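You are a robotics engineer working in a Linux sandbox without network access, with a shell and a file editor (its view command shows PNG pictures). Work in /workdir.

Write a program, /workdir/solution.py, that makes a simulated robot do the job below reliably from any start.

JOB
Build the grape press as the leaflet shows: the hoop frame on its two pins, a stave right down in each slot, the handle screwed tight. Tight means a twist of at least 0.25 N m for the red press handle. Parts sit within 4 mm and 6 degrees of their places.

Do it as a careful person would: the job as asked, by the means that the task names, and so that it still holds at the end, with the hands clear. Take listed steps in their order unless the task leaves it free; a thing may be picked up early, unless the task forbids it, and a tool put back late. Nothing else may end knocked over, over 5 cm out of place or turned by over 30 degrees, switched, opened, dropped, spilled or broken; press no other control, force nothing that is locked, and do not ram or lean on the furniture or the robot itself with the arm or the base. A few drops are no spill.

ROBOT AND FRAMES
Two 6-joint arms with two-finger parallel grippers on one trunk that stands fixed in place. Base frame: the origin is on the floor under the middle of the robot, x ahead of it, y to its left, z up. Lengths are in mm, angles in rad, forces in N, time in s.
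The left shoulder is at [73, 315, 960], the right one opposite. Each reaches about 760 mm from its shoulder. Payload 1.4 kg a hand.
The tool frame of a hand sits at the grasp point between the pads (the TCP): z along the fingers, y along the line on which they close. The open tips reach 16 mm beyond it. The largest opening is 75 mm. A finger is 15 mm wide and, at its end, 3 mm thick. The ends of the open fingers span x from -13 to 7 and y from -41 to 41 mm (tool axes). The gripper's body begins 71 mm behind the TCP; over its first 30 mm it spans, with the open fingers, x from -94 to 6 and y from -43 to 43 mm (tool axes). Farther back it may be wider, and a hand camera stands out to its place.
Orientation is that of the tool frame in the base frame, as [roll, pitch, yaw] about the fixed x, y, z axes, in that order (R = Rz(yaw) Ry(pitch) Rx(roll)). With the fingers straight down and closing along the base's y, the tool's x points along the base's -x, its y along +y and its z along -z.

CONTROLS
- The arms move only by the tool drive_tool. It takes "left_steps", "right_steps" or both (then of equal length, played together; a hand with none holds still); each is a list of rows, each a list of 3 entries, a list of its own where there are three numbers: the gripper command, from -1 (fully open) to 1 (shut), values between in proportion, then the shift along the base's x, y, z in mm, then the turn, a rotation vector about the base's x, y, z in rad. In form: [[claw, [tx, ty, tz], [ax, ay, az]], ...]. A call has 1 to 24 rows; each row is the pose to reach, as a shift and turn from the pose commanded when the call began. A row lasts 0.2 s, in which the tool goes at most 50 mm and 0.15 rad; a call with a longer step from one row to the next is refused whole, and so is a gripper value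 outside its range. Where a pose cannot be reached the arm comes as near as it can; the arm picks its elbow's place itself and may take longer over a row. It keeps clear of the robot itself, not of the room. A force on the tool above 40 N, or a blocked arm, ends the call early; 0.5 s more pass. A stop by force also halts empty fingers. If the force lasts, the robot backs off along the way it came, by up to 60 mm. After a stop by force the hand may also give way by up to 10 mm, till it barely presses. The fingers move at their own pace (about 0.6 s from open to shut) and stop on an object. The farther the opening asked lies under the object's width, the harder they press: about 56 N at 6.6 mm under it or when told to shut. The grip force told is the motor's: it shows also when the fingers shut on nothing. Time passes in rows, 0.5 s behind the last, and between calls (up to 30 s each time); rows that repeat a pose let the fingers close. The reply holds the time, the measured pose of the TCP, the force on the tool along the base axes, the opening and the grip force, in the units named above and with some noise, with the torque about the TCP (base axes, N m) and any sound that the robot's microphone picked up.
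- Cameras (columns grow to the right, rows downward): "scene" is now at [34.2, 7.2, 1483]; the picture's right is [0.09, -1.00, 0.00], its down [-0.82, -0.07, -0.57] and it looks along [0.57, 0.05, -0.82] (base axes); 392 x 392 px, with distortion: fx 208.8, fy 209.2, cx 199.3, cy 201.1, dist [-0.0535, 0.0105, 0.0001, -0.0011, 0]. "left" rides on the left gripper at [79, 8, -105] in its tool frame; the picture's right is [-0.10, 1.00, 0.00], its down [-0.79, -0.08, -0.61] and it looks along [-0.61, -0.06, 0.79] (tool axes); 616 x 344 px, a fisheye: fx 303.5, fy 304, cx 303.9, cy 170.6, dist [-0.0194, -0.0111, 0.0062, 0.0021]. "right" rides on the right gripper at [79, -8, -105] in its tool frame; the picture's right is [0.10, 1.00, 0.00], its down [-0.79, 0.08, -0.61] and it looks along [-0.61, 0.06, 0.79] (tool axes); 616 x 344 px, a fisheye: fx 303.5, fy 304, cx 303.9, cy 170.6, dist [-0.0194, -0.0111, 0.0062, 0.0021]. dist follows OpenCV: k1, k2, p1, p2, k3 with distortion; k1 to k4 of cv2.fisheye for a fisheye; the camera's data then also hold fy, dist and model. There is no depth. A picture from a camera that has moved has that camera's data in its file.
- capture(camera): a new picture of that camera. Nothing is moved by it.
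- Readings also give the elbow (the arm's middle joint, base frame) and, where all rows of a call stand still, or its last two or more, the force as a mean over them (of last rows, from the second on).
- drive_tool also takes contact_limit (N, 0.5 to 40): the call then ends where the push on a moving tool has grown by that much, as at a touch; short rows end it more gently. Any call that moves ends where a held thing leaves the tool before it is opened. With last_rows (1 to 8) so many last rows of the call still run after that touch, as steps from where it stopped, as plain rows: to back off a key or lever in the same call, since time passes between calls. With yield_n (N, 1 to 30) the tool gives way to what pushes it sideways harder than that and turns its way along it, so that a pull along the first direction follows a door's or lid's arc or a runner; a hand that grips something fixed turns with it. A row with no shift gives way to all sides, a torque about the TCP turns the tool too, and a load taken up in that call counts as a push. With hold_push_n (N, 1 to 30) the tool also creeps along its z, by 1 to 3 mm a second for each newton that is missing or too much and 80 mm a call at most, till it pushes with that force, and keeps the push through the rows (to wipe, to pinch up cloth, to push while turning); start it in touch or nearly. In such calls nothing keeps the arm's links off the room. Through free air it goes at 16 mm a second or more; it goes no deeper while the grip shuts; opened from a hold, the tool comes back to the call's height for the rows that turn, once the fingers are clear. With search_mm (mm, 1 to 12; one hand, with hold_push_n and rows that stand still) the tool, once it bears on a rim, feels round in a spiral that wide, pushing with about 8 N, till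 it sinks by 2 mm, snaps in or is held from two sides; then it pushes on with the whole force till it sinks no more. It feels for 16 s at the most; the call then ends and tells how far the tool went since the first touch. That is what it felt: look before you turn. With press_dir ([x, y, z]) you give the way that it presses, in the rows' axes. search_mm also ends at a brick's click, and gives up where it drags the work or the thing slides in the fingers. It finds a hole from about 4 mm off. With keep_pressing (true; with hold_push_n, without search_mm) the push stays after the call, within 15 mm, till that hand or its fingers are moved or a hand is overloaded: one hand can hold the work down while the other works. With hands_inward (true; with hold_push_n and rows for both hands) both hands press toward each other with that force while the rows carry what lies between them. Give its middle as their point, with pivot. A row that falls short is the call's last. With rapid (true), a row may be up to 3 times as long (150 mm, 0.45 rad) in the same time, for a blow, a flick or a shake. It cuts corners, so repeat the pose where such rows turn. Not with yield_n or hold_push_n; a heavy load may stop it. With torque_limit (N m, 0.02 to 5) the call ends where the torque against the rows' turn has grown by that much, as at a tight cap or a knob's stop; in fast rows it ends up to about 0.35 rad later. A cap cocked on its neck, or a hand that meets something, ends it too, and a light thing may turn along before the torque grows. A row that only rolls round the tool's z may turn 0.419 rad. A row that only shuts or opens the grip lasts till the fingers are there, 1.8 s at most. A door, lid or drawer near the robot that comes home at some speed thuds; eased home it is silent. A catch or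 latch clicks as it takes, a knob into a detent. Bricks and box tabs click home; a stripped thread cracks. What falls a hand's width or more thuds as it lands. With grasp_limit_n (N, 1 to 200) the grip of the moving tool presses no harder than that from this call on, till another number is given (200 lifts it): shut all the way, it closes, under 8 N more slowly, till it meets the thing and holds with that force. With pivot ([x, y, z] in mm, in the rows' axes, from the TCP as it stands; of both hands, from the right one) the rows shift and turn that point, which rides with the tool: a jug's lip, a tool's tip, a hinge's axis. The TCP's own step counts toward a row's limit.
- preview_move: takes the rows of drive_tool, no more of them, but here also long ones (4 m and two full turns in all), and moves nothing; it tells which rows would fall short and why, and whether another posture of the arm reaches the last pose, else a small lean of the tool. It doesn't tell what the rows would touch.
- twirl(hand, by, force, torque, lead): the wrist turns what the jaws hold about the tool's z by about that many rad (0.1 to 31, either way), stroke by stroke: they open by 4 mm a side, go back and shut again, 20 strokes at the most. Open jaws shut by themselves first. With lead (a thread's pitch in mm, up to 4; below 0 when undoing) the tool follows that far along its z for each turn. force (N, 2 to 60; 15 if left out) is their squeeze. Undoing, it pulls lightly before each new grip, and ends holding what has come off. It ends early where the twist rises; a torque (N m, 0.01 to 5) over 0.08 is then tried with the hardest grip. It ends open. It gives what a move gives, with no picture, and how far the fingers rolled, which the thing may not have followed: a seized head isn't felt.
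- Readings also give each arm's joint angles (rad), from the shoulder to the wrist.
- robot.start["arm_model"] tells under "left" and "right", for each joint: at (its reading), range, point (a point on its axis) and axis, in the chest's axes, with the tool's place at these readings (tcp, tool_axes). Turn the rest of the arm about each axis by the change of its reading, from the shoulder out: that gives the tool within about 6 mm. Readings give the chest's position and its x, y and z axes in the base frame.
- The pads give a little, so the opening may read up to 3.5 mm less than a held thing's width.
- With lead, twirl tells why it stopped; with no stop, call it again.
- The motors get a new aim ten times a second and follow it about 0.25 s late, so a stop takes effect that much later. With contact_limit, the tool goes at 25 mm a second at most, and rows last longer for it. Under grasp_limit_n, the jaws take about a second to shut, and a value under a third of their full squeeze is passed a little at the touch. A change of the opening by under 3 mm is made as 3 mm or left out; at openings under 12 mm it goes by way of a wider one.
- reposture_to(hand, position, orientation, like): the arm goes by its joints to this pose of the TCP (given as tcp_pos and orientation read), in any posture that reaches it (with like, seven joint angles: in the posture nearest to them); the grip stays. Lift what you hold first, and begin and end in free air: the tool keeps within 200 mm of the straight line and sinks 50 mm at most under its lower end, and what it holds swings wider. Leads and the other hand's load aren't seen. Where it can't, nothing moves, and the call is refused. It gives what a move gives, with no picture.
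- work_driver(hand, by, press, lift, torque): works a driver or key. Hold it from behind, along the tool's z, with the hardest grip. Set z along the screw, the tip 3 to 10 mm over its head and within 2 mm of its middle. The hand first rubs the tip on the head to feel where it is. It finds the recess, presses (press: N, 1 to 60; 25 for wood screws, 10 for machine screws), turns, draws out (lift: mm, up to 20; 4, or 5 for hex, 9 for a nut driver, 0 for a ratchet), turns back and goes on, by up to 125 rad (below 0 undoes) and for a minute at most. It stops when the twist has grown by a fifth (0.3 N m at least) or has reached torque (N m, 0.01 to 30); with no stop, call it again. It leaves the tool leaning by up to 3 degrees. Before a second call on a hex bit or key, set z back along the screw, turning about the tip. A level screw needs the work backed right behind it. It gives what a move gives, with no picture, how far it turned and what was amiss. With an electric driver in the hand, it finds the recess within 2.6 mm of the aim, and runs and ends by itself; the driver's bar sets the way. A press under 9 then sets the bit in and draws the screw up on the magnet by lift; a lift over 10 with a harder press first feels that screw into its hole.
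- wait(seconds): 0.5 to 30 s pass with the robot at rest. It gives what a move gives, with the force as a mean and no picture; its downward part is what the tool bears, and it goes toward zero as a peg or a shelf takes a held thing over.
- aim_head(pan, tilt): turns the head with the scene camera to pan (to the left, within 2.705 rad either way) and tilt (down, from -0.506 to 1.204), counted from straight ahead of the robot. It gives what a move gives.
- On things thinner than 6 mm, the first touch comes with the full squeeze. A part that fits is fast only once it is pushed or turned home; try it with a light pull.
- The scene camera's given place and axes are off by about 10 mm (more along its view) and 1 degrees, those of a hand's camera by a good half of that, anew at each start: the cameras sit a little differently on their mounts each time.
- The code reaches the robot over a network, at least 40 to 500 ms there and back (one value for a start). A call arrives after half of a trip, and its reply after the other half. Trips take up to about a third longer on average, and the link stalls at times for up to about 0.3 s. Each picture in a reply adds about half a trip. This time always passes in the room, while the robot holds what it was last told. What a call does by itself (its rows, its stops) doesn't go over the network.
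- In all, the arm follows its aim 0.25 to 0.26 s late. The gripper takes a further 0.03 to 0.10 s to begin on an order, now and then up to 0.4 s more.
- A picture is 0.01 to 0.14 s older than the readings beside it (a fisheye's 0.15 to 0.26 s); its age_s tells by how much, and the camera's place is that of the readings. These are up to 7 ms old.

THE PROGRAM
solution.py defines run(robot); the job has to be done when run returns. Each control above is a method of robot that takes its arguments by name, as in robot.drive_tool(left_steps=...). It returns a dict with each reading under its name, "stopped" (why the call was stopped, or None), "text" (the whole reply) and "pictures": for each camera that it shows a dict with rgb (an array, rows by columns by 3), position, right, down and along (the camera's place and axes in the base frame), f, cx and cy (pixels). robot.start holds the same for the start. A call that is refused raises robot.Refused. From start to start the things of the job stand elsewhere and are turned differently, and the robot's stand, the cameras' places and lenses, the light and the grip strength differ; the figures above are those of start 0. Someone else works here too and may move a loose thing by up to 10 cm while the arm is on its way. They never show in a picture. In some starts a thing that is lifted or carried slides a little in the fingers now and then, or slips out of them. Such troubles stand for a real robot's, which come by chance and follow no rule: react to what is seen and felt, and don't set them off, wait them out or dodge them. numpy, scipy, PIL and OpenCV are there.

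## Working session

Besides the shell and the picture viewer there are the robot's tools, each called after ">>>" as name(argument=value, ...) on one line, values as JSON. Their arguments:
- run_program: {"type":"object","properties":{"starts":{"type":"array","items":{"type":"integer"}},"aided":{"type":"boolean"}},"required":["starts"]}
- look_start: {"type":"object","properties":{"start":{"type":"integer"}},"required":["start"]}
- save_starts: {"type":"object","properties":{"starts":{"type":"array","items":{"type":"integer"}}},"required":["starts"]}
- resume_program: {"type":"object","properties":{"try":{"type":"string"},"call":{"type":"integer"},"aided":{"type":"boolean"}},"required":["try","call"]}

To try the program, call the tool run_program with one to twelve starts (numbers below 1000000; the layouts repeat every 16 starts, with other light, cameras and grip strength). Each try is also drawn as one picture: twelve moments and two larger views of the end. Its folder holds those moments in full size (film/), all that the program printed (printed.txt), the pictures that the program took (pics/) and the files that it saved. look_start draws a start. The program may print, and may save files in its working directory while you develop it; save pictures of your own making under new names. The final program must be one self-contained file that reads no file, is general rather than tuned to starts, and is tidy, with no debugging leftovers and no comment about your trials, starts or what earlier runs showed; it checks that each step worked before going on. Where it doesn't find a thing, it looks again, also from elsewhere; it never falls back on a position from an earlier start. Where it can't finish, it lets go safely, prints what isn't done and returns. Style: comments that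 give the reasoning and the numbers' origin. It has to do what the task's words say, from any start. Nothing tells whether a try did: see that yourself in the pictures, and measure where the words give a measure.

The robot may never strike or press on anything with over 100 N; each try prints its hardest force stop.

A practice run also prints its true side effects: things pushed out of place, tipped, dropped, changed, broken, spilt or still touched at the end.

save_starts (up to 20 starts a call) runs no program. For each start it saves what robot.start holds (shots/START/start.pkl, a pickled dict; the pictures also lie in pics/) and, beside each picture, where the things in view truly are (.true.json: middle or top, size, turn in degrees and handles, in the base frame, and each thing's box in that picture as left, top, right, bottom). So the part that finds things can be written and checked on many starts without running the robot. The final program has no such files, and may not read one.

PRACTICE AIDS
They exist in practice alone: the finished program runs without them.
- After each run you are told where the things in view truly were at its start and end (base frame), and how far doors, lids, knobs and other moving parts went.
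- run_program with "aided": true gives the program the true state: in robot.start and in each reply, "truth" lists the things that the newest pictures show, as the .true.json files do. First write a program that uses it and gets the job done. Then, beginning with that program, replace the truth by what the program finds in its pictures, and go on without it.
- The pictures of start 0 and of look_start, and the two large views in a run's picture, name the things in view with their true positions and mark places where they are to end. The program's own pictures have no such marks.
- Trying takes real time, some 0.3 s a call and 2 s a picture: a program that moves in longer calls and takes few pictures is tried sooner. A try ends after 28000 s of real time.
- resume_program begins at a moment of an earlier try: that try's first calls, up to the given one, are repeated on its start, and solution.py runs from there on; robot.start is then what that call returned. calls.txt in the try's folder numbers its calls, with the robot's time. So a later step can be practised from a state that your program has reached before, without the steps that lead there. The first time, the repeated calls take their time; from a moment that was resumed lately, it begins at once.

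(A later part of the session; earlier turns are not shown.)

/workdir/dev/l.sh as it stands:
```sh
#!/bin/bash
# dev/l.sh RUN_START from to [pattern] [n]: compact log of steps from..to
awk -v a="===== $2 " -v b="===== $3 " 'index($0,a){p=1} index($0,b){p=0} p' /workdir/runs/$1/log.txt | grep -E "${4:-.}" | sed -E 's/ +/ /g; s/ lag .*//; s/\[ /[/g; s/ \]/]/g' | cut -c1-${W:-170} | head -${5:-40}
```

>>> run_program(starts=[48,50,51,52,53,54,56,57,58,60,65,75])

```text
start 48: the program ran to its end; ended at 497 s after 192 calls; force stops 0; side effects: none; picture: runs/035_start48/film.png
truly, at the start (base frame, mm): grape press base middle [635.0, 61.0, 830.0], turned -88.0 degrees; steel strainer middle [707.0, -171.0, 751.0], turned -100.0 degrees; round pressing board middle [751.0, -352.0, 755.0], turned 110.0 degrees; pressing block middle [510.0, -376.0, 749.0], turned 18.0 degrees; pressing block middle [412.0, 48.0, 749.0], turned -118.0 degrees; pressing block middle [496.0, -135.0, 749.0], turned 86.0 degrees; brass thrust collar middle [557.0, -173.0, 751.0], turned 102.0 degrees; slotted hoop frame middle [629.0, 327.0, 782.0], turned -104.0 degrees; oak stave middle [435.0, 449.0, 802.0], turned -93.0 degrees; oak stave middle [432.0, 407.0, 802.0], turned -93.0 degrees; oak stave middle [430.0, 365.0, 802.0], turned -93.0 degrees; oak stave middle [428.0, 323.0, 802.0], turned -93.0 degrees; oak stave middle [425.0, 281.0, 802.0], turned -93.0 degrees; oak stave middle [423.0, 239.0, 802.0], turned -93.0 degrees; oak stave middle [487.0, 446.0, 802.0], turned -93.0 degrees; oak stave middle [484.0, 404.0, 802.0], turned -93.0 degrees
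truly, at the end (base frame, mm): grape press base middle [490.0, 57.0, 830.0], turned -53.0 degrees; steel strainer middle [497.0, 63.0, 785.0], turned -86.0 degrees; round pressing board middle [751.0, -352.0, 755.0], turned 110.0 degrees; pressing block middle [510.0, -376.0, 749.0], turned 18.0 degrees; pressing block middle [429.0, 537.0, 749.0], turned -140.0 degrees; pressing block middle [496.0, -135.0, 749.0], turned 86.0 degrees; brass thrust collar middle [557.0, -173.0, 751.0], turned 102.0 degrees; slotted hoop frame middle [629.0, 327.0, 782.0], turned -104.0 degrees; oak stave middle [435.0, 449.0, 802.0], turned -93.0 degrees; oak stave middle [432.0, 407.0, 802.0], turned -93.0 degrees; oak stave middle [430.0, 365.0, 802.0], turned -93.0 degrees; oak stave middle [428.0, 323.0, 802.0], turned -93.0 degrees; oak stave middle [425.0, 281.0, 802.0], turned -93.0 degrees; oak stave middle [423.0, 239.0, 802.0], turned -93.0 degrees; oak stave middle [487.0, 446.0, 802.0], turned -93.0 degrees; oak stave middle [484.0, 404.0, 802.0], turned -93.0 degrees
base: the left arm stopped: stopped in row 5 (left hand): the held thing left the tool; the commanded pose is now the measured one
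strainer: the fingers came down on the strainer
strainer: the right arm did not get to its place
strainer: the strainer is not where it was
strainer: the strainer is not to be seen where it should be
strainer: the strainer is not to be seen where it should be
strainer: the strainer is not to be seen where it should be
, arguments): job.withdraw(); raise RuntimeError('gave up ' + name)
                                                               ^^^^^^^^^^^^^^^^^^^^^^^^^^^^^^^^^^^^^
RuntimeError: gave up strainer

start 50: the program ran to its end; ended at 1422 s after 632 calls; force stops 0; side effects: none; picture: runs/035_start50/film.png
truly, at the start (base frame, mm): grape press base middle [494.0, 52.0, 830.0], turned -96.0 degrees; steel strainer middle [563.0, -190.0, 751.0], turned -117.0 degrees; round pressing board middle [544.0, -385.0, 755.0], turned 178.0 degrees; pressing block middle [306.0, 70.0, 749.0], turned -83.0 degrees; pressing block middle [443.0, -150.0, 749.0], turned -101.0 degrees; pressing block middle [308.0, -155.0, 749.0], turned -89.0 degrees; brass thrust collar middle [406.0, -384.0, 751.0], turned -57.0 degrees; slotted hoop frame middle [544.0, 310.0, 782.0], turned -98.0 degrees; oak stave middle [340.0, 461.0, 802.0], turned -92.0 degrees; oak stave middle [338.0, 419.0, 802.0], turned -92.0 degrees; oak stave middle [337.0, 377.0, 802.0], turned -92.0 degrees; oak stave middle [335.0, 335.0, 802.0], turned -92.0 degrees; oak stave middle [334.0, 293.0, 802.0], turned -92.0 degrees; oak stave middle [332.0, 251.0, 802.0], turned -92.0 degrees; oak stave middle [392.0, 459.0, 802.0], turned -92.0 degrees; oak stave middle [390.0, 417.0, 802.0], turned -92.0 degrees
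truly, at the end (base frame, mm): grape press base middle [458.0, 36.0, 830.0], turned -105.0 degrees; round pressing board middle [467.0, 33.0, 811.0], turned -133.0 degrees; pressing block middle [470.0, 34.0, 835.0], turned -105.0 degrees; pressing block middle [468.0, 34.0, 853.0], turned 165.0 degrees; pressing block middle [469.0, 32.0, 871.0], turned -103.0 degrees; brass thrust collar middle [470.0, 32.0, 891.0], turned -3.0 degrees; slotted hoop frame middle [468.0, 33.0, 816.0], turned -105.0 degrees; oak stave middle [451.0, -32.0, 832.0], turned 165.0 degrees; oak stave middle [516.0, -14.0, 832.0], turned -135.0 degrees; oak stave middle [533.0, 51.0, 832.0], turned -75.0 degrees; oak stave middle [485.0, 99.0, 832.0], turned 165.0 degrees; oak stave middle [420.0, 81.0, 832.0], turned -135.0 degrees; oak stave middle [403.0, 16.0, 832.0], turned -75.0 degrees; oak stave middle [486.0, -32.0, 832.0], turned -165.0 degrees; oak stave middle [534.0, 16.0, 832.0], turned -105.0 degrees; oak stave middle [516.0, 82.0, 832.0], turned 135.0 degrees
tightening: the handle did not stand up to the push
The press is built.

start 51: the program ran to its end; ended at 468 s after 156 calls; force stops 0; side effects: press drain on the floor; picture: runs/035_start51/film.png
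truly, at the start (base frame, mm): grape press base middle [573.0, 50.0, 830.0], turned -92.0 degrees; steel strainer middle [632.0, -168.0, 751.0], turned -90.0 degrees; round pressing board middle [674.0, -317.0, 755.0], turned -89.0 degrees; pressing block middle [736.0, -188.0, 749.0], turned -96.0 degrees; pressing block middle [544.0, -409.0, 749.0], turned -111.0 degrees; pressing block middle [455.0, -247.0, 749.0], turned -3.0 degrees; brass thrust collar middle [522.0, -111.0, 751.0], turned -147.0 degrees; slotted hoop frame middle [664.0, 348.0, 782.0], turned -75.0 degrees; oak stave middle [413.0, 473.0, 802.0], turned -85.0 degrees; oak stave middle [417.0, 431.0, 802.0], turned -85.0 degrees; oak stave middle [420.0, 390.0, 802.0], turned -85.0 degrees; oak stave middle [424.0, 348.0, 802.0], turned -85.0 degrees; oak stave middle [427.0, 306.0, 802.0], turned -85.0 degrees; oak stave middle [431.0, 264.0, 802.0], turned -85.0 degrees; oak stave middle [465.0, 478.0, 802.0], turned -85.0 degrees; oak stave middle [469.0, 436.0, 802.0], turned -85.0 degrees
truly, at the end (base frame, mm): grape press base middle [533.0, 63.0, 830.0], turned -78.0 degrees; round pressing board middle [674.0, -317.0, 755.0], turned -89.0 degrees; pressing block middle [736.0, -188.0, 749.0], turned -96.0 degrees; pressing block middle [544.0, -409.0, 749.0], turned -111.0 degrees; pressing block middle [455.0, -247.0, 749.0], turned -3.0 degrees; brass thrust collar middle [522.0, -111.0, 751.0], turned -147.0 degrees; slotted hoop frame middle [664.0, 348.0, 782.0], turned -75.0 degrees; oak stave middle [413.0, 473.0, 802.0], turned -85.0 degrees; oak stave middle [417.0, 431.0, 802.0], turned -85.0 degrees; oak stave middle [420.0, 390.0, 802.0], turned -85.0 degrees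; oak stave middle [424.0, 348.0, 802.0], turned -85.0 degrees; oak stave middle [427.0, 306.0, 802.0], turned -85.0 degrees; oak stave middle [431.0, 264.0, 802.0], turned -85.0 degrees; oak stave middle [465.0, 478.0, 802.0], turned -85.0 degrees; oak stave middle [469.0, 436.0, 802.0], turned -85.0 degrees; oak stave middle [472.0, 394.0, 802.0], turned -85.0 degrees
base: the base is not to be seen where it should be
strainer: the strainer is not to be seen where it should be
strainer: the strainer is not to be seen where it should be
strainer: the strainer is not to be seen where it should be
strainer: the strainer is not to be seen where it should be
strainer: the strainer is not to be seen where it should be
strainer: the strainer is not to be seen where it should be
, arguments): job.withdraw(); raise RuntimeError('gave up ' + name)
                                                               ^^^^^^^^^^^^^^^^^^^^^^^^^^^^^^^^^^^^^
RuntimeError: gave up strainer

start 52: the program ran to its end; ended at 529 s after 247 calls; force stops 0; side effects: none; picture: runs/035_start52/film.png
truly, at the start (base frame, mm): grape press base middle [486.0, 107.0, 830.0], turned -86.0 degrees; steel strainer middle [620.0, -127.0, 751.0], turned -91.0 degrees; round pressing board middle [624.0, -309.0, 755.0], turned -78.0 degrees; pressing block middle [452.0, -318.0, 749.0], turned -40.0 degrees; pressing block middle [426.0, -90.0, 749.0], turned -104.0 degrees; pressing block middle [343.0, -77.0, 749.0], turned -91.0 degrees; brass thrust collar middle [427.0, -196.0, 751.0], turned 65.0 degrees; slotted hoop frame middle [503.0, 393.0, 782.0], turned -92.0 degrees; oak stave middle [321.0, 510.0, 802.0], turned -90.0 degrees; oak stave middle [321.0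, 468.0, 802.0], turned -90.0 degrees; oak stave middle [321.0, 426.0, 802.0], turned -90.0 degrees; oak stave middle [321.0, 384.0, 802.0], turned -90.0 degrees; oak stave middle [321.0, 342.0, 802.0], turned -90.0 degrees; oak stave middle [321.0, 300.0, 802.0], turned -90.0 degrees; oak stave middle [373.0, 510.0, 802.0], turned -90.0 degrees; oak stave middle [373.0, 468.0, 802.0], turned -90.0 degrees
truly, at the end (base frame, mm): grape press base middle [410.0, 89.0, 830.0], turned -78.0 degrees; round pressing board middle [421.0, 90.0, 811.0], turned -27.0 degrees; pressing block middle [422.0, 92.0, 871.0], turned 43.0 degrees; pressing block middle [421.0, 90.0, 835.0], turned -138.0 degrees; pressing block middle [421.0, 92.0, 853.0], turned -15.0 degrees; brass thrust collar middle [427.0, -196.0, 751.0], turned 65.0 degrees; slotted hoop frame middle [421.0, 90.0, 816.0], turned 132.0 degrees; oak stave middle [321.0, 510.0, 802.0], turned -90.0 degrees; oak stave middle [321.0, 468.0, 802.0], turned -90.0 degrees; oak stave middle [321.0, 426.0, 802.0], turned -90.0 degrees; oak stave middle [321.0, 384.0, 802.0], turned -90.0 degrees; oak stave middle [321.0, 342.0, 802.0], turned -90.0 degrees; oak stave middle [321.0, 300.0, 802.0], turned -90.0 degrees; oak stave middle [373.0, 510.0, 802.0], turned -90.0 degrees; oak stave middle [373.0, 468.0, 802.0], turned -90.0 degrees; oak stave middle [373.0, 426.0, 802.0], turned -90.0 degrees
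blocks in line: the block is askew and out of reach
blocks in line: the block is askew and out of reach
blocks in line: the block is askew and out of reach
blocks in line: the block is askew and out of reach
blocks in line: the block is askew and out of reach
blocks in line: the block is askew and out of reach
ments): job.withdraw(); raise RuntimeError('gave up ' + name)
                                                               ^^^^^^^^^^^^^^^^^^^^^^^^^^^^^^^^^^^^^
RuntimeError: gave up blocks in line

start 53: the program ran to its end; ended at 894 s after 448 calls; force stops 0; side effects: none; picture: runs/035_start53/film.png
truly, at the start (base frame, mm): grape press base middle [570.0, 1.0, 830.0], turned -180.0 degrees; steel strainer middle [619.0, -247.0, 751.0], turned 168.0 degrees; round pressing board middle [706.0, -440.0, 755.0], turned 52.0 degrees; pressing block middle [517.0, -194.0, 749.0], turned -92.0 degrees; pressing block middle [452.0, -208.0, 749.0], turned -85.0 degrees; pressing block middle [367.0, -199.0, 749.0], turned -76.0 degrees; brass thrust collar middle [408.0, -81.0, 751.0], turned 113.0 degrees; slotted hoop frame middle [604.0, 275.0, 782.0], turned -79.0 degrees; oak stave middle [417.0, 380.0, 802.0], turned -91.0 degrees; oak stave middle [417.0, 338.0, 802.0], turned -91.0 degrees; oak stave middle [417.0, 296.0, 802.0], turned -91.0 degrees; oak stave middle [416.0, 254.0, 802.0], turned -91.0 degrees; oak stave middle [416.0, 212.0, 802.0], turned -91.0 degrees; oak stave middle [415.0, 170.0, 802.0], turned -91.0 degrees; oak stave middle [469.0, 380.0, 802.0], turned -91.0 degrees; oak stave middle [469.0, 338.0, 802.0], turned -91.0 degrees
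truly, at the end (base frame, mm): grape press base middle [461.0, -18.0, 830.0], turned 155.0 degrees; steel strainer middle [455.0, -28.0, 785.0], turned -161.0 degrees; round pressing board middle [455.0, -27.0, 811.0], turned 100.0 degrees; pressing block middle [456.0, -28.0, 853.0], turned -84.0 degrees; pressing block middle [455.0, -28.0, 871.0], turned 6.0 degrees; brass thrust collar middle [370.0, -598.0, 751.0], turned 31.0 degrees; slotted hoop frame middle [457.0, -25.0, 816.0], turned -173.0 degrees; oak stave middle [390.0, -33.0, 832.0], turned -83.0 degrees; oak stave middle [416.0, 338.0, 802.0], turned -91.0 degrees; oak stave middle [416.0, 296.0, 802.0], turned -91.0 degrees; oak stave middle [416.0, 254.0, 802.0], turned -90.0 degrees; oak stave middle [415.0, 212.0, 802.0], turned -90.0 degrees; oak stave middle [415.0, 170.0, 802.0], turned -90.0 degrees; oak stave middle [415.0, 440.0, 745.0], turned -103.0 degrees; oak stave middle [469.0, 338.0, 802.0], turned -91.0 degrees; oak stave middle [468.0, 296.0, 802.0], turned -91.0 degrees
frame: the left arm stopped: stopped in row 5 (left hand): the held thing left the tool; the commanded pose is now the measured one
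stave 2: the stave does not go in
stave 2: the stave does not go in
stave 2: the stave does not go in
stave 2: the stave is not to be seen where it should be
stave 2: the stave is not where it was
stave 2: the stave is not where it was
p, arguments): job.withdraw(); raise RuntimeError('gave up ' + name)
                                                               ^^^^^^^^^^^^^^^^^^^^^^^^^^^^^^^^^^^^^
RuntimeError: gave up stave 2

start 54: the program ran to its end; ended at 1521 s after 857 calls; force stops 0; side effects: none; picture: runs/035_start54/film.png
truly, at the start (base frame, mm): grape press base middle [479.0, 3.0, 830.0], turned -87.0 degrees; steel strainer middle [622.0, -216.0, 751.0], turned -93.0 degrees; round pressing board middle [600.0, -350.0, 755.0], turned -90.0 degrees; pressing block middle [745.0, -374.0, 749.0], turned 125.0 degrees; pressing block middle [382.0, -182.0, 749.0], turned -94.0 degrees; pressing block middle [448.0, -310.0, 749.0], turned -82.0 degrees; brass thrust collar middle [515.0, -209.0, 751.0], turned 67.0 degrees; slotted hoop frame middle [566.0, 287.0, 782.0], turned -96.0 degrees; oak stave middle [371.0, 402.0, 802.0], turned -90.0 degrees; oak stave middle [371.0, 360.0, 802.0], turned -90.0 degrees; oak stave middle [371.0, 318.0, 802.0], turned -90.0 degrees; oak stave middle [371.0, 276.0, 802.0], turned -90.0 degrees; oak stave middle [371.0, 234.0, 802.0], turned -90.0 degrees; oak stave middle [371.0, 192.0, 802.0], turned -90.0 degrees; oak stave middle [423.0, 402.0, 802.0], turned -90.0 degrees; oak stave middle [423.0, 360.0, 802.0], turned -90.0 degrees
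truly, at the end (base frame, mm): grape press base middle [438.0, 13.0, 830.0], turned -73.0 degrees; round pressing board middle [449.0, 16.0, 811.0], turned -40.0 degrees; pressing block middle [449.0, 17.0, 871.0], turned -83.0 degrees; pressing block middle [449.0, 17.0, 835.0], turned -81.0 degrees; pressing block middle [448.0, 17.0, 853.0], turned 8.0 degrees; brass thrust collar middle [515.0, -209.0, 751.0], turned 67.0 degrees; slotted hoop frame middle [452.0, 20.0, 823.0], turned -79.0 degrees; oak stave middle [371.0, 403.0, 802.0], turned -90.0 degrees; oak stave middle [371.0, 361.0, 802.0], turned -90.0 degrees; oak stave middle [371.0, 319.0, 802.0], turned -90.0 degrees; oak stave middle [371.0, 277.0, 802.0], turned -90.0 degrees; oak stave middle [371.0, 235.0, 802.0], turned -90.0 degrees; oak stave middle [371.0, 193.0, 802.0], turned -90.0 degrees; oak stave middle [423.0, 403.0, 802.0], turned -90.0 degrees; oak stave middle [423.0, 361.0, 802.0], turned -90.0 degrees; oak stave middle [423.0, 319.0, 802.0], turned -90.0 degrees
frame: the left arm stopped: stopped in row 5 (left hand): the held thing left the tool; the commanded pose is now the measured one
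frame: the fingers missed the frame
stave 1: the stave does not go in
stave 1: the stave does not go in
stave 1: the stave does not go in
stave 1: the stave does not go in
stave 1: the stave does not go in
stave 1: the stave does not go in
p, arguments): job.withdraw(); raise RuntimeError('gave up ' + name)
                                                               ^^^^^^^^^^^^^^^^^^^^^^^^^^^^^^^^^^^^^
RuntimeError: gave up stave 1

start 56: the program ran to its end; ended at 1179 s after 626 calls; force stops 0; side effects: none; picture: runs/035_start56/film.png
truly, at the start (base frame, mm): grape press base middle [584.0, 41.0, 830.0], turned -92.0 degrees; steel strainer middle [594.0, -207.0, 751.0], turned -77.0 degrees; round pressing board middle [620.0, -389.0, 755.0], turned -74.0 degrees; pressing block middle [441.0, -275.0, 749.0], turned -46.0 degrees; pressing block middle [453.0, -162.0, 749.0], turned -115.0 degrees; pressing block middle [384.0, -103.0, 749.0], turned -92.0 degrees; brass thrust collar middle [489.0, -405.0, 751.0], turned 98.0 degrees; slotted hoop frame middle [588.0, 312.0, 782.0], turned -87.0 degrees; oak stave middle [371.0, 436.0, 802.0], turned -86.0 degrees; oak stave middle [374.0, 394.0, 802.0], turned -86.0 degrees; oak stave middle [377.0, 352.0, 802.0], turned -86.0 degrees; oak stave middle [380.0, 310.0, 802.0], turned -86.0 degrees; oak stave middle [384.0, 268.0, 802.0], turned -86.0 degrees; oak stave middle [387.0, 226.0, 802.0], turned -86.0 degrees; oak stave middle [423.0, 440.0, 802.0], turned -86.0 degrees; oak stave middle [426.0, 398.0, 802.0], turned -86.0 degrees
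truly, at the end (base frame, mm): grape press base middle [442.0, 14.0, 830.0], turned -89.0 degrees; pressing block middle [454.0, 15.0, 853.0], turned 17.0 degrees; pressing block middle [453.0, 16.0, 835.0], turned -77.0 degrees; pressing block middle [452.0, 14.0, 871.0], turned -88.0 degrees; brass thrust collar middle [489.0, -405.0, 751.0], turned 98.0 degrees; slotted hoop frame middle [456.0, 14.0, 816.0], turned -75.0 degrees; oak stave middle [438.0, 79.0, 832.0], turned -165.0 degrees; oak stave middle [390.0, 31.0, 832.0], turned -105.0 degrees; oak stave middle [408.0, -34.0, 832.0], turned 135.0 degrees; oak stave middle [381.0, 310.0, 802.0], turned -86.0 degrees; oak stave middle [384.0, 268.0, 802.0], turned -86.0 degrees; oak stave middle [387.0, 226.0, 802.0], turned -86.0 degrees; oak stave middle [407.0, 62.0, 832.0], turned -135.0 degrees; oak stave middle [390.0, -4.0, 832.0], turned -75.0 degrees; oak stave middle [439.0, -52.0, 832.0], turned 165.0 degrees; oak stave middle [432.0, 314.0, 802.0], turned -86.0 degrees
stave 7: the stave does not go in
stave 7: the stave does not go in
stave 7: the stave does not go in
stave 7: the stave does not go in
stave 7: the stave does not go in
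stave 7: the stave does not go in
p, arguments): job.withdraw(); raise RuntimeError('gave up ' + name)
                                                               ^^^^^^^^^^^^^^^^^^^^^^^^^^^^^^^^^^^^^
RuntimeError: gave up stave 7

start 57: the program ran to its end; ended at 565 s after 153 calls; force stops 0; side effects: none; picture: runs/035_start57/film.png
truly, at the start (base frame, mm): grape press base middle [410.0, -409.0, 830.0], turned -135.0 degrees; steel strainer middle [376.0, -653.0, 751.0], turned 42.0 degrees; round pressing board middle [282.0, -785.0, 755.0], turned 148.0 degrees; pressing block middle [253.0, -551.0, 749.0], turned 120.0 degrees; pressing block middle [122.0, -516.0, 749.0], turned 8.0 degrees; pressing block middle [253.0, -324.0, 749.0], turned -141.0 degrees; brass thrust collar middle [183.0, -636.0, 751.0], turned -36.0 degrees; slotted hoop frame middle [642.0, -267.0, 782.0], turned -152.0 degrees; oak stave middle [588.0, -17.0, 802.0], turned -132.0 degrees; oak stave middle [560.0, -48.0, 802.0], turned -132.0 degrees; oak stave middle [532.0, -80.0, 802.0], turned -132.0 degrees; oak stave middle [504.0, -111.0, 802.0], turned -132.0 degrees; oak stave middle [476.0, -142.0, 802.0], turned -132.0 degrees; oak stave middle [448.0, -173.0, 802.0], turned -132.0 degrees; oak stave middle [627.0, -52.0, 802.0], turned -132.0 degrees; oak stave middle [599.0, -83.0, 802.0], turned -132.0 degrees
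truly, at the end (base frame, mm): grape press base middle [410.0, -409.0, 830.0], turned -135.0 degrees; steel strainer middle [376.0, -653.0, 751.0], turned 42.0 degrees; round pressing board middle [282.0, -785.0, 755.0], turned 148.0 degrees; pressing block middle [253.0, -551.0, 749.0], turned 120.0 degrees; pressing block middle [122.0, -516.0, 749.0], turned 8.0 degrees; pressing block middle [253.0, -324.0, 749.0], turned -141.0 degrees; brass thrust collar middle [183.0, -636.0, 751.0], turned -36.0 degrees; slotted hoop frame middle [642.0, -267.0, 782.0], turned -152.0 degrees; oak stave middle [588.0, -17.0, 802.0], turned -132.0 degrees; oak stave middle [560.0, -48.0, 802.0], turned -132.0 degrees; oak stave middle [532.0, -80.0, 802.0], turned -132.0 degrees; oak stave middle [504.0, -111.0, 802.0], turned -132.0 degrees; oak stave middle [476.0, -142.0, 802.0], turned -132.0 degrees; oak stave middle [448.0, -173.0, 802.0], turned -132.0 degrees; oak stave middle [627.0, -52.0, 802.0], turned -132.0 degrees; oak stave middle [599.0, -83.0, 802.0], turned -132.0 degrees
survey: not to be found: block, handle
survey: not to be found: block, handle
survey: not to be found: block, handle
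survey: not to be found: block, handle
survey: not to be found: block, handle
survey: not to be found: block, handle
ep, arguments): job.withdraw(); raise RuntimeError('gave up ' + name)
                                                               ^^^^^^^^^^^^^^^^^^^^^^^^^^^^^^^^^^^^^
RuntimeError: gave up survey

start 58: the program ran to its end; ended at 1037 s after 565 calls; force stops 0; side effects: none; picture: runs/035_start58/film.png
truly, at the start (base frame, mm): grape press base middle [527.0, -7.0, 830.0], turned -96.0 degrees; steel strainer middle [620.0, -208.0, 751.0], turned -97.0 degrees; round pressing board middle [702.0, -409.0, 755.0], turned -30.0 degrees; pressing block middle [499.0, -209.0, 749.0], turned -93.0 degrees; pressing block middle [434.0, -223.0, 749.0], turned -90.0 degrees; pressing block middle [350.0, -171.0, 749.0], turned 88.0 degrees; brass thrust collar middle [543.0, -335.0, 751.0], turned -169.0 degrees; slotted hoop frame middle [606.0, 295.0, 782.0], turned -95.0 degrees; oak stave middle [408.0, 384.0, 802.0], turned -90.0 degrees; oak stave middle [408.0, 342.0, 802.0], turned -90.0 degrees; oak stave middle [407.0, 300.0, 802.0], turned -90.0 degrees; oak stave middle [407.0, 258.0, 802.0], turned -90.0 degrees; oak stave middle [407.0, 216.0, 802.0], turned -90.0 degrees; oak stave middle [407.0, 174.0, 802.0], turned -90.0 degrees; oak stave middle [460.0, 384.0, 802.0], turned -90.0 degrees; oak stave middle [460.0, 342.0, 802.0], turned -90.0 degrees
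truly, at the end (base frame, mm): grape press base middle [451.0, 15.0, 830.0], turned -76.0 degrees; steel strainer middle [460.0, 17.0, 785.0], turned -75.0 degrees; round pressing board middle [460.0, 17.0, 811.0], turned 6.0 degrees; pressing block middle [460.0, 17.0, 853.0], turned 175.0 degrees; pressing block middle [460.0, 17.0, 871.0], turned -97.0 degrees; pressing block middle [461.0, 17.0, 835.0], turned 81.0 degrees; brass thrust collar middle [543.0, -335.0, 751.0], turned -169.0 degrees; slotted hoop frame middle [457.0, 20.0, 816.0], turned -97.0 degrees; oak stave middle [450.0, -48.0, 832.0], turned 173.0 degrees; oak stave middle [526.0, -29.0, 832.0], turned -126.0 degrees; oak stave middle [411.0, 301.0, 802.0], turned -91.0 degrees; oak stave middle [410.0, 259.0, 802.0], turned -91.0 degrees; oak stave middle [409.0, 217.0, 802.0], turned -91.0 degrees; oak stave middle [408.0, 175.0, 802.0], turned -91.0 degrees; oak stave middle [485.0, -43.0, 832.0], turned -157.0 degrees; oak stave middle [412.0, 343.0, 802.0], turned -94.0 degrees
stave 3: the stave is not where it was
stave 4: the stave does not go in
stave 4: the stave does not go in
stave 4: the stave does not go in
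stave 4: the stave does not go in
stave 4: the stave does not go in
stave 4: the stave does not go in
p, arguments): job.withdraw(); raise RuntimeError('gave up ' + name)
                                                               ^^^^^^^^^^^^^^^^^^^^^^^^^^^^^^^^^^^^^
RuntimeError: gave up stave 4

start 60: the program ran to its end; ended at 984 s after 566 calls; force stops 0; side effects: press stave2 is still touched; picture: runs/035_start60/film.png
truly, at the start (base frame, mm): grape press base middle [476.0, -50.0, 830.0], turned -90.0 degrees; steel strainer middle [555.0, -268.0, 751.0], turned -88.0 degrees; round pressing board middle [640.0, -463.0, 755.0], turned -24.0 degrees; pressing block middle [659.0, -28.0, 749.0], turned -63.0 degrees; pressing block middle [394.0, -265.0, 749.0], turned -115.0 degrees; pressing block middle [308.0, -72.0, 749.0], turned 93.0 degrees; brass thrust collar middle [678.0, -342.0, 751.0], turned -121.0 degrees; slotted hoop frame middle [554.0, 218.0, 782.0], turned -93.0 degrees; oak stave middle [354.0, 343.0, 802.0], turned -95.0 degrees; oak stave middle [350.0, 302.0, 802.0], turned -95.0 degrees; oak stave middle [347.0, 260.0, 802.0], turned -95.0 degrees; oak stave middle [343.0, 218.0, 802.0], turned -95.0 degrees; oak stave middle [340.0, 176.0, 802.0], turned -95.0 degrees; oak stave middle [336.0, 134.0, 802.0], turned -95.0 degrees; oak stave middle [405.0, 339.0, 802.0], turned -95.0 degrees; oak stave middle [402.0, 297.0, 802.0], turned -95.0 degrees
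truly, at the end (base frame, mm): grape press base middle [401.0, -36.0, 830.0], turned -88.0 degrees; steel strainer middle [411.0, -36.0, 785.0], turned -59.0 degrees; round pressing board middle [412.0, -37.0, 811.0], turned 33.0 degrees; pressing block middle [413.0, -35.0, 871.0], turned -87.0 degrees; pressing block middle [411.0, -36.0, 835.0], turned -88.0 degrees; pressing block middle [411.0, -35.0, 853.0], turned 2.0 degrees; brass thrust collar middle [678.0, -342.0, 751.0], turned -121.0 degrees; slotted hoop frame middle [412.0, -35.0, 816.0], turned -88.0 degrees; oak stave middle [415.0, -103.0, 832.0], turned -177.0 degrees; oak stave middle [473.0, -67.0, 832.0], turned -118.0 degrees; oak stave middle [347.0, 251.0, 844.0], turned -93.0 degrees; oak stave middle [343.0, 218.0, 802.0], turned -95.0 degrees; oak stave middle [340.0, 176.0, 802.0], turned -95.0 degrees; oak stave middle [337.0, 134.0, 802.0], turned -95.0 degrees; oak stave middle [449.0, -93.0, 832.0], turned -148.0 degrees; oak stave middle [480.0, -33.0, 832.0], turned -88.0 degrees
stave 5: the stave does not go in
stave 5: the stave does not go in
stave 5: the stave does not go in
stave 5: the stave does not go in
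stave 5: the stave does not go in
stave 5: the stave does not go in
er(grip, place, 26.0)
    ~~~~~~~~~~^^^^^^^^^^^^^^^^^^^
  File "solution.py", line 1655, in enter
    raise Setback(f'the {arm.load.kind} does not go in')
<run_path>.Setback: the stave does not go in

start 65: the program ran to its end; ended at 370 s after 148 calls; force stops 0; side effects: none; picture: runs/035_start65/film.png
truly, at the start (base frame, mm): grape press base middle [658.0, 88.0, 830.0], turned -86.0 degrees; steel strainer middle [754.0, -110.0, 751.0], turned -83.0 degrees; round pressing board middle [732.0, -276.0, 755.0], turned -52.0 degrees; pressing block middle [621.0, -101.0, 749.0], turned -72.0 degrees; pressing block middle [521.0, -101.0, 749.0], turned -100.0 degrees; pressing block middle [456.0, -93.0, 749.0], turned 81.0 degrees; brass thrust collar middle [569.0, -322.0, 751.0], turned -170.0 degrees; slotted hoop frame middle [694.0, 389.0, 782.0], turned -69.0 degrees; oak stave middle [468.0, 490.0, 802.0], turned -86.0 degrees; oak stave middle [471.0, 448.0, 802.0], turned -86.0 degrees; oak stave middle [474.0, 406.0, 802.0], turned -86.0 degrees; oak stave middle [477.0, 364.0, 802.0], turned -86.0 degrees; oak stave middle [480.0, 322.0, 802.0], turned -86.0 degrees; oak stave middle [483.0, 280.0, 802.0], turned -86.0 degrees; oak stave middle [519.0, 493.0, 802.0], turned -86.0 degrees; oak stave middle [523.0, 452.0, 802.0], turned -86.0 degrees
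truly, at the end (base frame, mm): grape press base middle [531.0, 121.0, 830.0], turned -85.0 degrees; steel strainer middle [541.0, 120.0, 785.0], turned -65.0 degrees; round pressing board middle [732.0, -276.0, 755.0], turned -52.0 degrees; pressing block middle [568.0, -115.0, 749.0], turned -86.0 degrees; pressing block middle [521.0, -101.0, 749.0], turned -100.0 degrees; pressing block middle [456.0, -93.0, 749.0], turned 81.0 degrees; brass thrust collar middle [569.0, -322.0, 751.0], turned -170.0 degrees; slotted hoop frame middle [694.0, 389.0, 782.0], turned -69.0 degrees; oak stave middle [468.0, 490.0, 802.0], turned -86.0 degrees; oak stave middle [471.0, 448.0, 802.0], turned -86.0 degrees; oak stave middle [474.0, 406.0, 802.0], turned -86.0 degrees; oak stave middle [477.0, 364.0, 802.0], turned -86.0 degrees; oak stave middle [480.0, 322.0, 802.0], turned -86.0 degrees; oak stave middle [483.0, 280.0, 802.0], turned -86.0 degrees; oak stave middle [519.0, 493.0, 802.0], turned -86.0 degrees; oak stave middle [523.0, 452.0, 802.0], turned -86.0 degrees
strainer: the strainer is not where it was
strainer: the strainer is not to be seen where it should be
strainer: the strainer is not to be seen where it should be
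strainer: the strainer is not to be seen where it should be
strainer: the strainer is not to be seen where it should be
strainer: the strainer is not to be seen where it should be
, arguments): job.withdraw(); raise RuntimeError('gave up ' + name)
                                                               ^^^^^^^^^^^^^^^^^^^^^^^^^^^^^^^^^^^^^
RuntimeError: gave up strainer

start 75: the program ran to its end; ended at 440 s after 156 calls; force stops 0; side effects: press drain on the floor; press drain is still touched; picture: runs/035_start75/film.png
truly, at the start (base frame, mm): grape press base middle [586.0, -104.0, 830.0], turned -98.0 degrees; steel strainer middle [670.0, -305.0, 751.0], turned -90.0 degrees; round pressing board middle [757.0, -455.0, 755.0], turned 54.0 degrees; pressing block middle [554.0, -309.0, 749.0], turned -83.0 degrees; pressing block middle [498.0, -295.0, 749.0], turned -90.0 degrees; pressing block middle [420.0, -299.0, 749.0], turned 100.0 degrees; brass thrust collar middle [622.0, -464.0, 751.0], turned -73.0 degrees; slotted hoop frame middle [655.0, 157.0, 782.0], turned -95.0 degrees; oak stave middle [461.0, 312.0, 802.0], turned -93.0 degrees; oak stave middle [458.0, 270.0, 802.0], turned -93.0 degrees; oak stave middle [456.0, 228.0, 802.0], turned -93.0 degrees; oak stave middle [454.0, 186.0, 802.0], turned -93.0 degrees; oak stave middle [452.0, 144.0, 802.0], turned -93.0 degrees; oak stave middle [450.0, 102.0, 802.0], turned -93.0 degrees; oak stave middle [512.0, 309.0, 802.0], turned -93.0 degrees; oak stave middle [510.0, 267.0, 802.0], turned -93.0 degrees
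truly, at the end (base frame, mm): grape press base middle [552.0, -93.0, 830.0], turned -104.0 degrees; round pressing board middle [757.0, -455.0, 755.0], turned 54.0 degrees; pressing block middle [554.0, -309.0, 749.0], turned -83.0 degrees; pressing block middle [498.0, -295.0, 749.0], turned -90.0 degrees; pressing block middle [420.0, -299.0, 749.0], turned 100.0 degrees; brass thrust collar middle [622.0, -464.0, 751.0], turned -73.0 degrees; slotted hoop frame middle [655.0, 157.0, 782.0], turned -95.0 degrees; oak stave middle [461.0, 312.0, 802.0], turned -93.0 degrees; oak stave middle [458.0, 270.0, 802.0], turned -93.0 degrees; oak stave middle [456.0, 228.0, 802.0], turned -93.0 degrees; oak stave middle [454.0, 186.0, 802.0], turned -93.0 degrees; oak stave middle [452.0, 144.0, 802.0], turned -93.0 degrees; oak stave middle [450.0, 102.0, 802.0], turned -93.0 degrees; oak stave middle [512.0, 309.0, 802.0], turned -93.0 degrees; oak stave middle [510.0, 267.0, 802.0], turned -93.0 degrees; oak stave middle [508.0, 225.0, 802.0], turned -93.0 degrees
base: the base is not to be seen where it should be
strainer: the strainer is not to be seen where it should be
strainer: the strainer is not to be seen where it should be
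strainer: the strainer is not to be seen where it should be
strainer: the strainer is not to be seen where it should be
strainer: the strainer is not to be seen where it should be
strainer: the strainer is not to be seen where it should be
, arguments): job.withdraw(); raise RuntimeError('gave up ' + name)
                                                               ^^^^^^^^^^^^^^^^^^^^^^^^^^^^^^^^^^^^^
RuntimeError: gave up strainer
```

```bash
cd /workdir
W=150 dev/l.sh 035_start51 1 3 'look|PRINT|touch|grip|slide|locate|REPLY' 40; echo; W=150 dev/l.sh 035_start75 1 3 'look|PRINT|touch|grip|slide|locate|REPLY' 16
```

```text
 58.0 c16 touch ('left', array([504.3, 59. , 794.4]), 'tilt 18', array([-112.5, 28.1, 0.]))
 72.7 c20 look 5 left hand:0.92/102(0.0,0.1) base:0.84/390(2.4,0.4) fram:0.66/738(2.3,0.4) stra:0.86/166(0.4,0.1) bloc:0.99/86(0.2,0.1) boar:0.89/264(
 80.6 c24 slide [-0. -0. -45.] short [-0.7 0.2 -1.1] F [0.3, -0.2, 5.8]
 96.6 c30 slide [9.7 -2.4 -0.] short [-1.4 0.6 -0.6] F [-1.0, 0.4, 1.2]
 98.7 c32 locate base False [342.2 121.2] -> [342.2 121.2] yaw -92
 98.7 c32 look 6 left hand:0.90/102(0.1,0.1) !base:0.03/239(0.0,0.0) rack:0.71/394(6.4,0.5) bloc:0.85/109(2.6,0.2)
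 105.2 c34 locate base False [342.2 121.2] -> [342.2 121.2] yaw -92
 105.2 c34 look 7 left hand:0.94/102(0.0,0.0) !base:0.06/429(0.0,0.0) rack:0.70/983(3.0,0.1) fram:0.60/847(0.9,0.1) bloc:0.72/46(0.7,0.1) coll:0.76/89
 111.5 c36 locate base False [342.2 121.2] -> [342.2 121.2] yaw -92
 111.5 c36 look 8 left hand:0.95/102(0.0,0.0) rack:0.82/437(1.0,0.1) !base:0.07/400(0.0,0.0) fram:0.57/379(0.1,0.1) coll:0.73/89(0.9,0.1)
 118.2 c38 locate base False [342.2 121.2] -> [342.2 121.2] yaw -92
 118.2 c38 look 9 left hand:0.96/102(0.0,0.0) !base:0.08/364(0.0,0.0) rack:0.69/1443(0.7,0.1) fram:0.60/375(0.7,0.1) bloc:0.92/163(0.8,0.0) coll:0.94/
 118.2 c38 PRINT base: the base is not to be seen where it should be
 129.6 c42 locate base False [342.2 121.2] -> [342.2 121.2] yaw -92
 129.6 c42 look 10 scene rack:0.72/1779(0.2,0.0) !base:0.11/533(0.0,0.0) fram:0.59/1082(0.3,0.0) handl:0.85/151(0.4,0.0) stra:0.91/198(0.0,0.0) boar:0
 139.7 c45 locate base False [342.2 121.2] -> [342.2 121.2] yaw -92
 139.7 c45 look 11 left hand:0.97/102(0.0,0.0) rack:0.71/1346(1.1,0.1) !base:0.04/498(0.0,0.0) coll:0.69/89(0.6,0.1)
 146.2 c47 locate base False [342.2 121.2] -> [342.2 121.2] yaw -92
 146.2 c47 look 12 left hand:0.95/102(0.0,0.0) rack:0.79/702(1.2,0.1) !base:0.16/402(0.0,0.0) fram:0.56/797(0.6,0.1)
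 165.0 c52 locate base False [342.2 121.2] -> [342.2 121.2] yaw -92
 165.0 c52 look 13 right hand:0.96/96(0.0,0.1) !base:0.09/435(0.0,0.0) rack:0.79/1435(1.1,0.1) stra:0.90/42(1.9,0.1) coll:1.00/33(0.6,0.0)
 170.7 c54 locate base False [342.2 121.2] -> [342.2 121.2] yaw -92
 170.7 c54 look 14 right hand:0.94/96(0.0,0.0) !base:0.07/388(0.0,0.0) rack:0.77/915(0.6,0.0) coll:0.98/89(1.3,0.2)
 187.1 c58 look 15 left hand:0.95/102(0.0,0.0) rack:0.79/1675(2.4,0.3) fram:0.54/991(0.1,0.0) coll:0.62/89(1.8,0.2)
 187.1 c58 locate base True [0. 0.] -> [550.6 62.6] yaw -79
 187.1 c59 look 16 scene rack:0.72/1549(0.1,0.0) base:0.83/539(0.3,0.0) fram:0.58/884(0.2,0.0) handl:0.85/151(0.2,0.0) stra:0.85/198(0.0,0.0) boar:0.8
 197.4 c61 look 17 left hand:0.96/102(0.0,0.0) rack:0.83/36(0.9,0.1) base:0.78/418(1.0,0.1) fram:0.57/1012(0.2,0.1) stra:0.86/177(0.3,0.1) bloc:0.92/1
 197.4 c61 grip strainer right hold [0. 0. 0. 7. 31.6 50.] tilt 31 turns 12 144 0.2s
 213.5 c65 look 18 right base:0.76/181(1.7,0.1) stra:0.77>>0.93/158(2.1,0.1) boar:0.92/198(1.4,0.2) bloc:1.00/124(0.7,0.1) fram:0.68/552(0.7,0.1)
 218.4 c68 look 19 right base:0.72/162(1.7,0.2) stra:0.66>>0.88/175(1.5,0.7) boar:0.92/202(0.8,0.1) bloc:1.00/104(0.5,0.1) fram:0.69/362(1.1,0.1) coll
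 223.3 c70 slide [-0. -0. -24.] short [0.7 -0.5 -1.2] F [-1.3, 0.7, 0.9]
 225.2 c71 grip 0.0 -> 30.5 at [632.7 -174.9 765.2]
 227.4 c72 slide [0. 0. 55.] short [1.3 -0.6 2.4] F [-0.3, 0.7, -1.5]
 227.4 c73 look 20 right base:0.78/175(1.1,0.1) boar:0.98/220(0.8,0.2) bloc:0.90/30(0.0,0.0) fram:0.78/423(0.5,0.0) stra:0.91/154(1.1,0.0)
 236.9 c76 look 21 right base:0.85/282(0.7,0.1) rack:0.74/212(0.7,0.1) fram:0.64/389(0.3,0.1) stra:0.86/154(0.1,0.0)
 243.6 c79 slide [-0. -0. -26.] short [3.1 2.1 6.] F [-0.7, -2.1, -1.2]
 247.7 c80 slide [-0. -0. -130.] short [1.9 -1.2 -1.3] F [0.2, 0.0, -0.9]
 250.5 c82 REPLY drive_tool None [([334.8, 112.5, 792.4], [0.4, 0.4, 0.6])] {'heard': 'thud'} ['heard: thud']
 250.5 c82 grip 50.0 -> 50.5 at [335.8 115.6 796.2]
 254.0 c84 look 22 right base:0.91/314(1.0,0.1) rack:0.80/1075(0.6,0.1) fram:0.72/606(0.4,0.1) !stra:0.00/21(0.0,0.0)

 55.2 c16 touch ('right', array([513.2, -76.4, 794.4]), 'tilt 18', array([-123.5, 54.9, 0.]))
 62.7 c19 look 4 right hand:0.94/98(0.1,0.1) base:0.90/317(5.5,0.6) fram:0.64/836(0.8,0.2) bloc:0.98/163(1.1,0.1) bloc:0.96/163(0.3,0.0) stra:1.00/40(
 70.8 c23 slide [-0. -0. -45.] short [2.1 0.4 0.6] F [0.3, 0.2, 0.9]
 85.7 c28 slide [9.1 -4.1 -0.] short [2.6 0.5 0.5] F [-0.8, 0.4, 0.2]
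 87.7 c30 locate base False [357.3 -19.6] -> [357.3 -19.6] yaw -97
 87.7 c30 look 5 right hand:0.95/98(0.0,0.1) !base:0.00/216(0.0,0.0) rack:0.78/240(4.8,0.3) handl:0.82/128(0.7,0.1) bloc:0.95/57(0.4,0.1)
 97.1 c34 locate base False [357.3 -19.6] -> [357.3 -19.6] yaw -97
 97.1 c34 look 6 right hand:0.92/98(0.0,0.0) !base:0.09/379(0.0,0.0) rack:0.76/1299(1.3,0.1) fram:0.61/594(0.7,0.1) bloc:0.93/58(1.2,0.0) bloc:0.88/72
 102.9 c36 locate base False [357.3 -19.6] -> [357.3 -19.6] yaw -97
 102.9 c36 look 7 right hand:0.87/98(0.0,0.0) !base:0.06/311(0.0,0.0) rack:0.78/1223(1.6,0.2)
 109.4 c38 locate base False [357.3 -19.6] -> [357.3 -19.6] yaw -97
 109.4 c38 look 8 right hand:0.90/98(0.0,0.0) !base:0.07/313(0.0,0.0) rack:0.77/610(0.7,0.1) fram:0.67/766(0.2,0.1) bloc:0.98/152(0.9,0.1) bloc:0.96/1
 109.4 c38 PRINT base: the base is not to be seen where it should be
 120.7 c42 locate base False [357.3 -19.6] -> [357.3 -19.6] yaw -97
 120.7 c42 look 9 scene rack:0.79/1786(0.9,0.1) !base:0.08/519(0.0,0.0) fram:0.69/1011(0.6,0.0) handl:0.85/150(0.1,0.1) stra:0.84/198(0.0,0.0) bloc:0.
 131.3 c45 locate base False [357.3 -19.6] -> [357.3 -19.6] yaw -97
```

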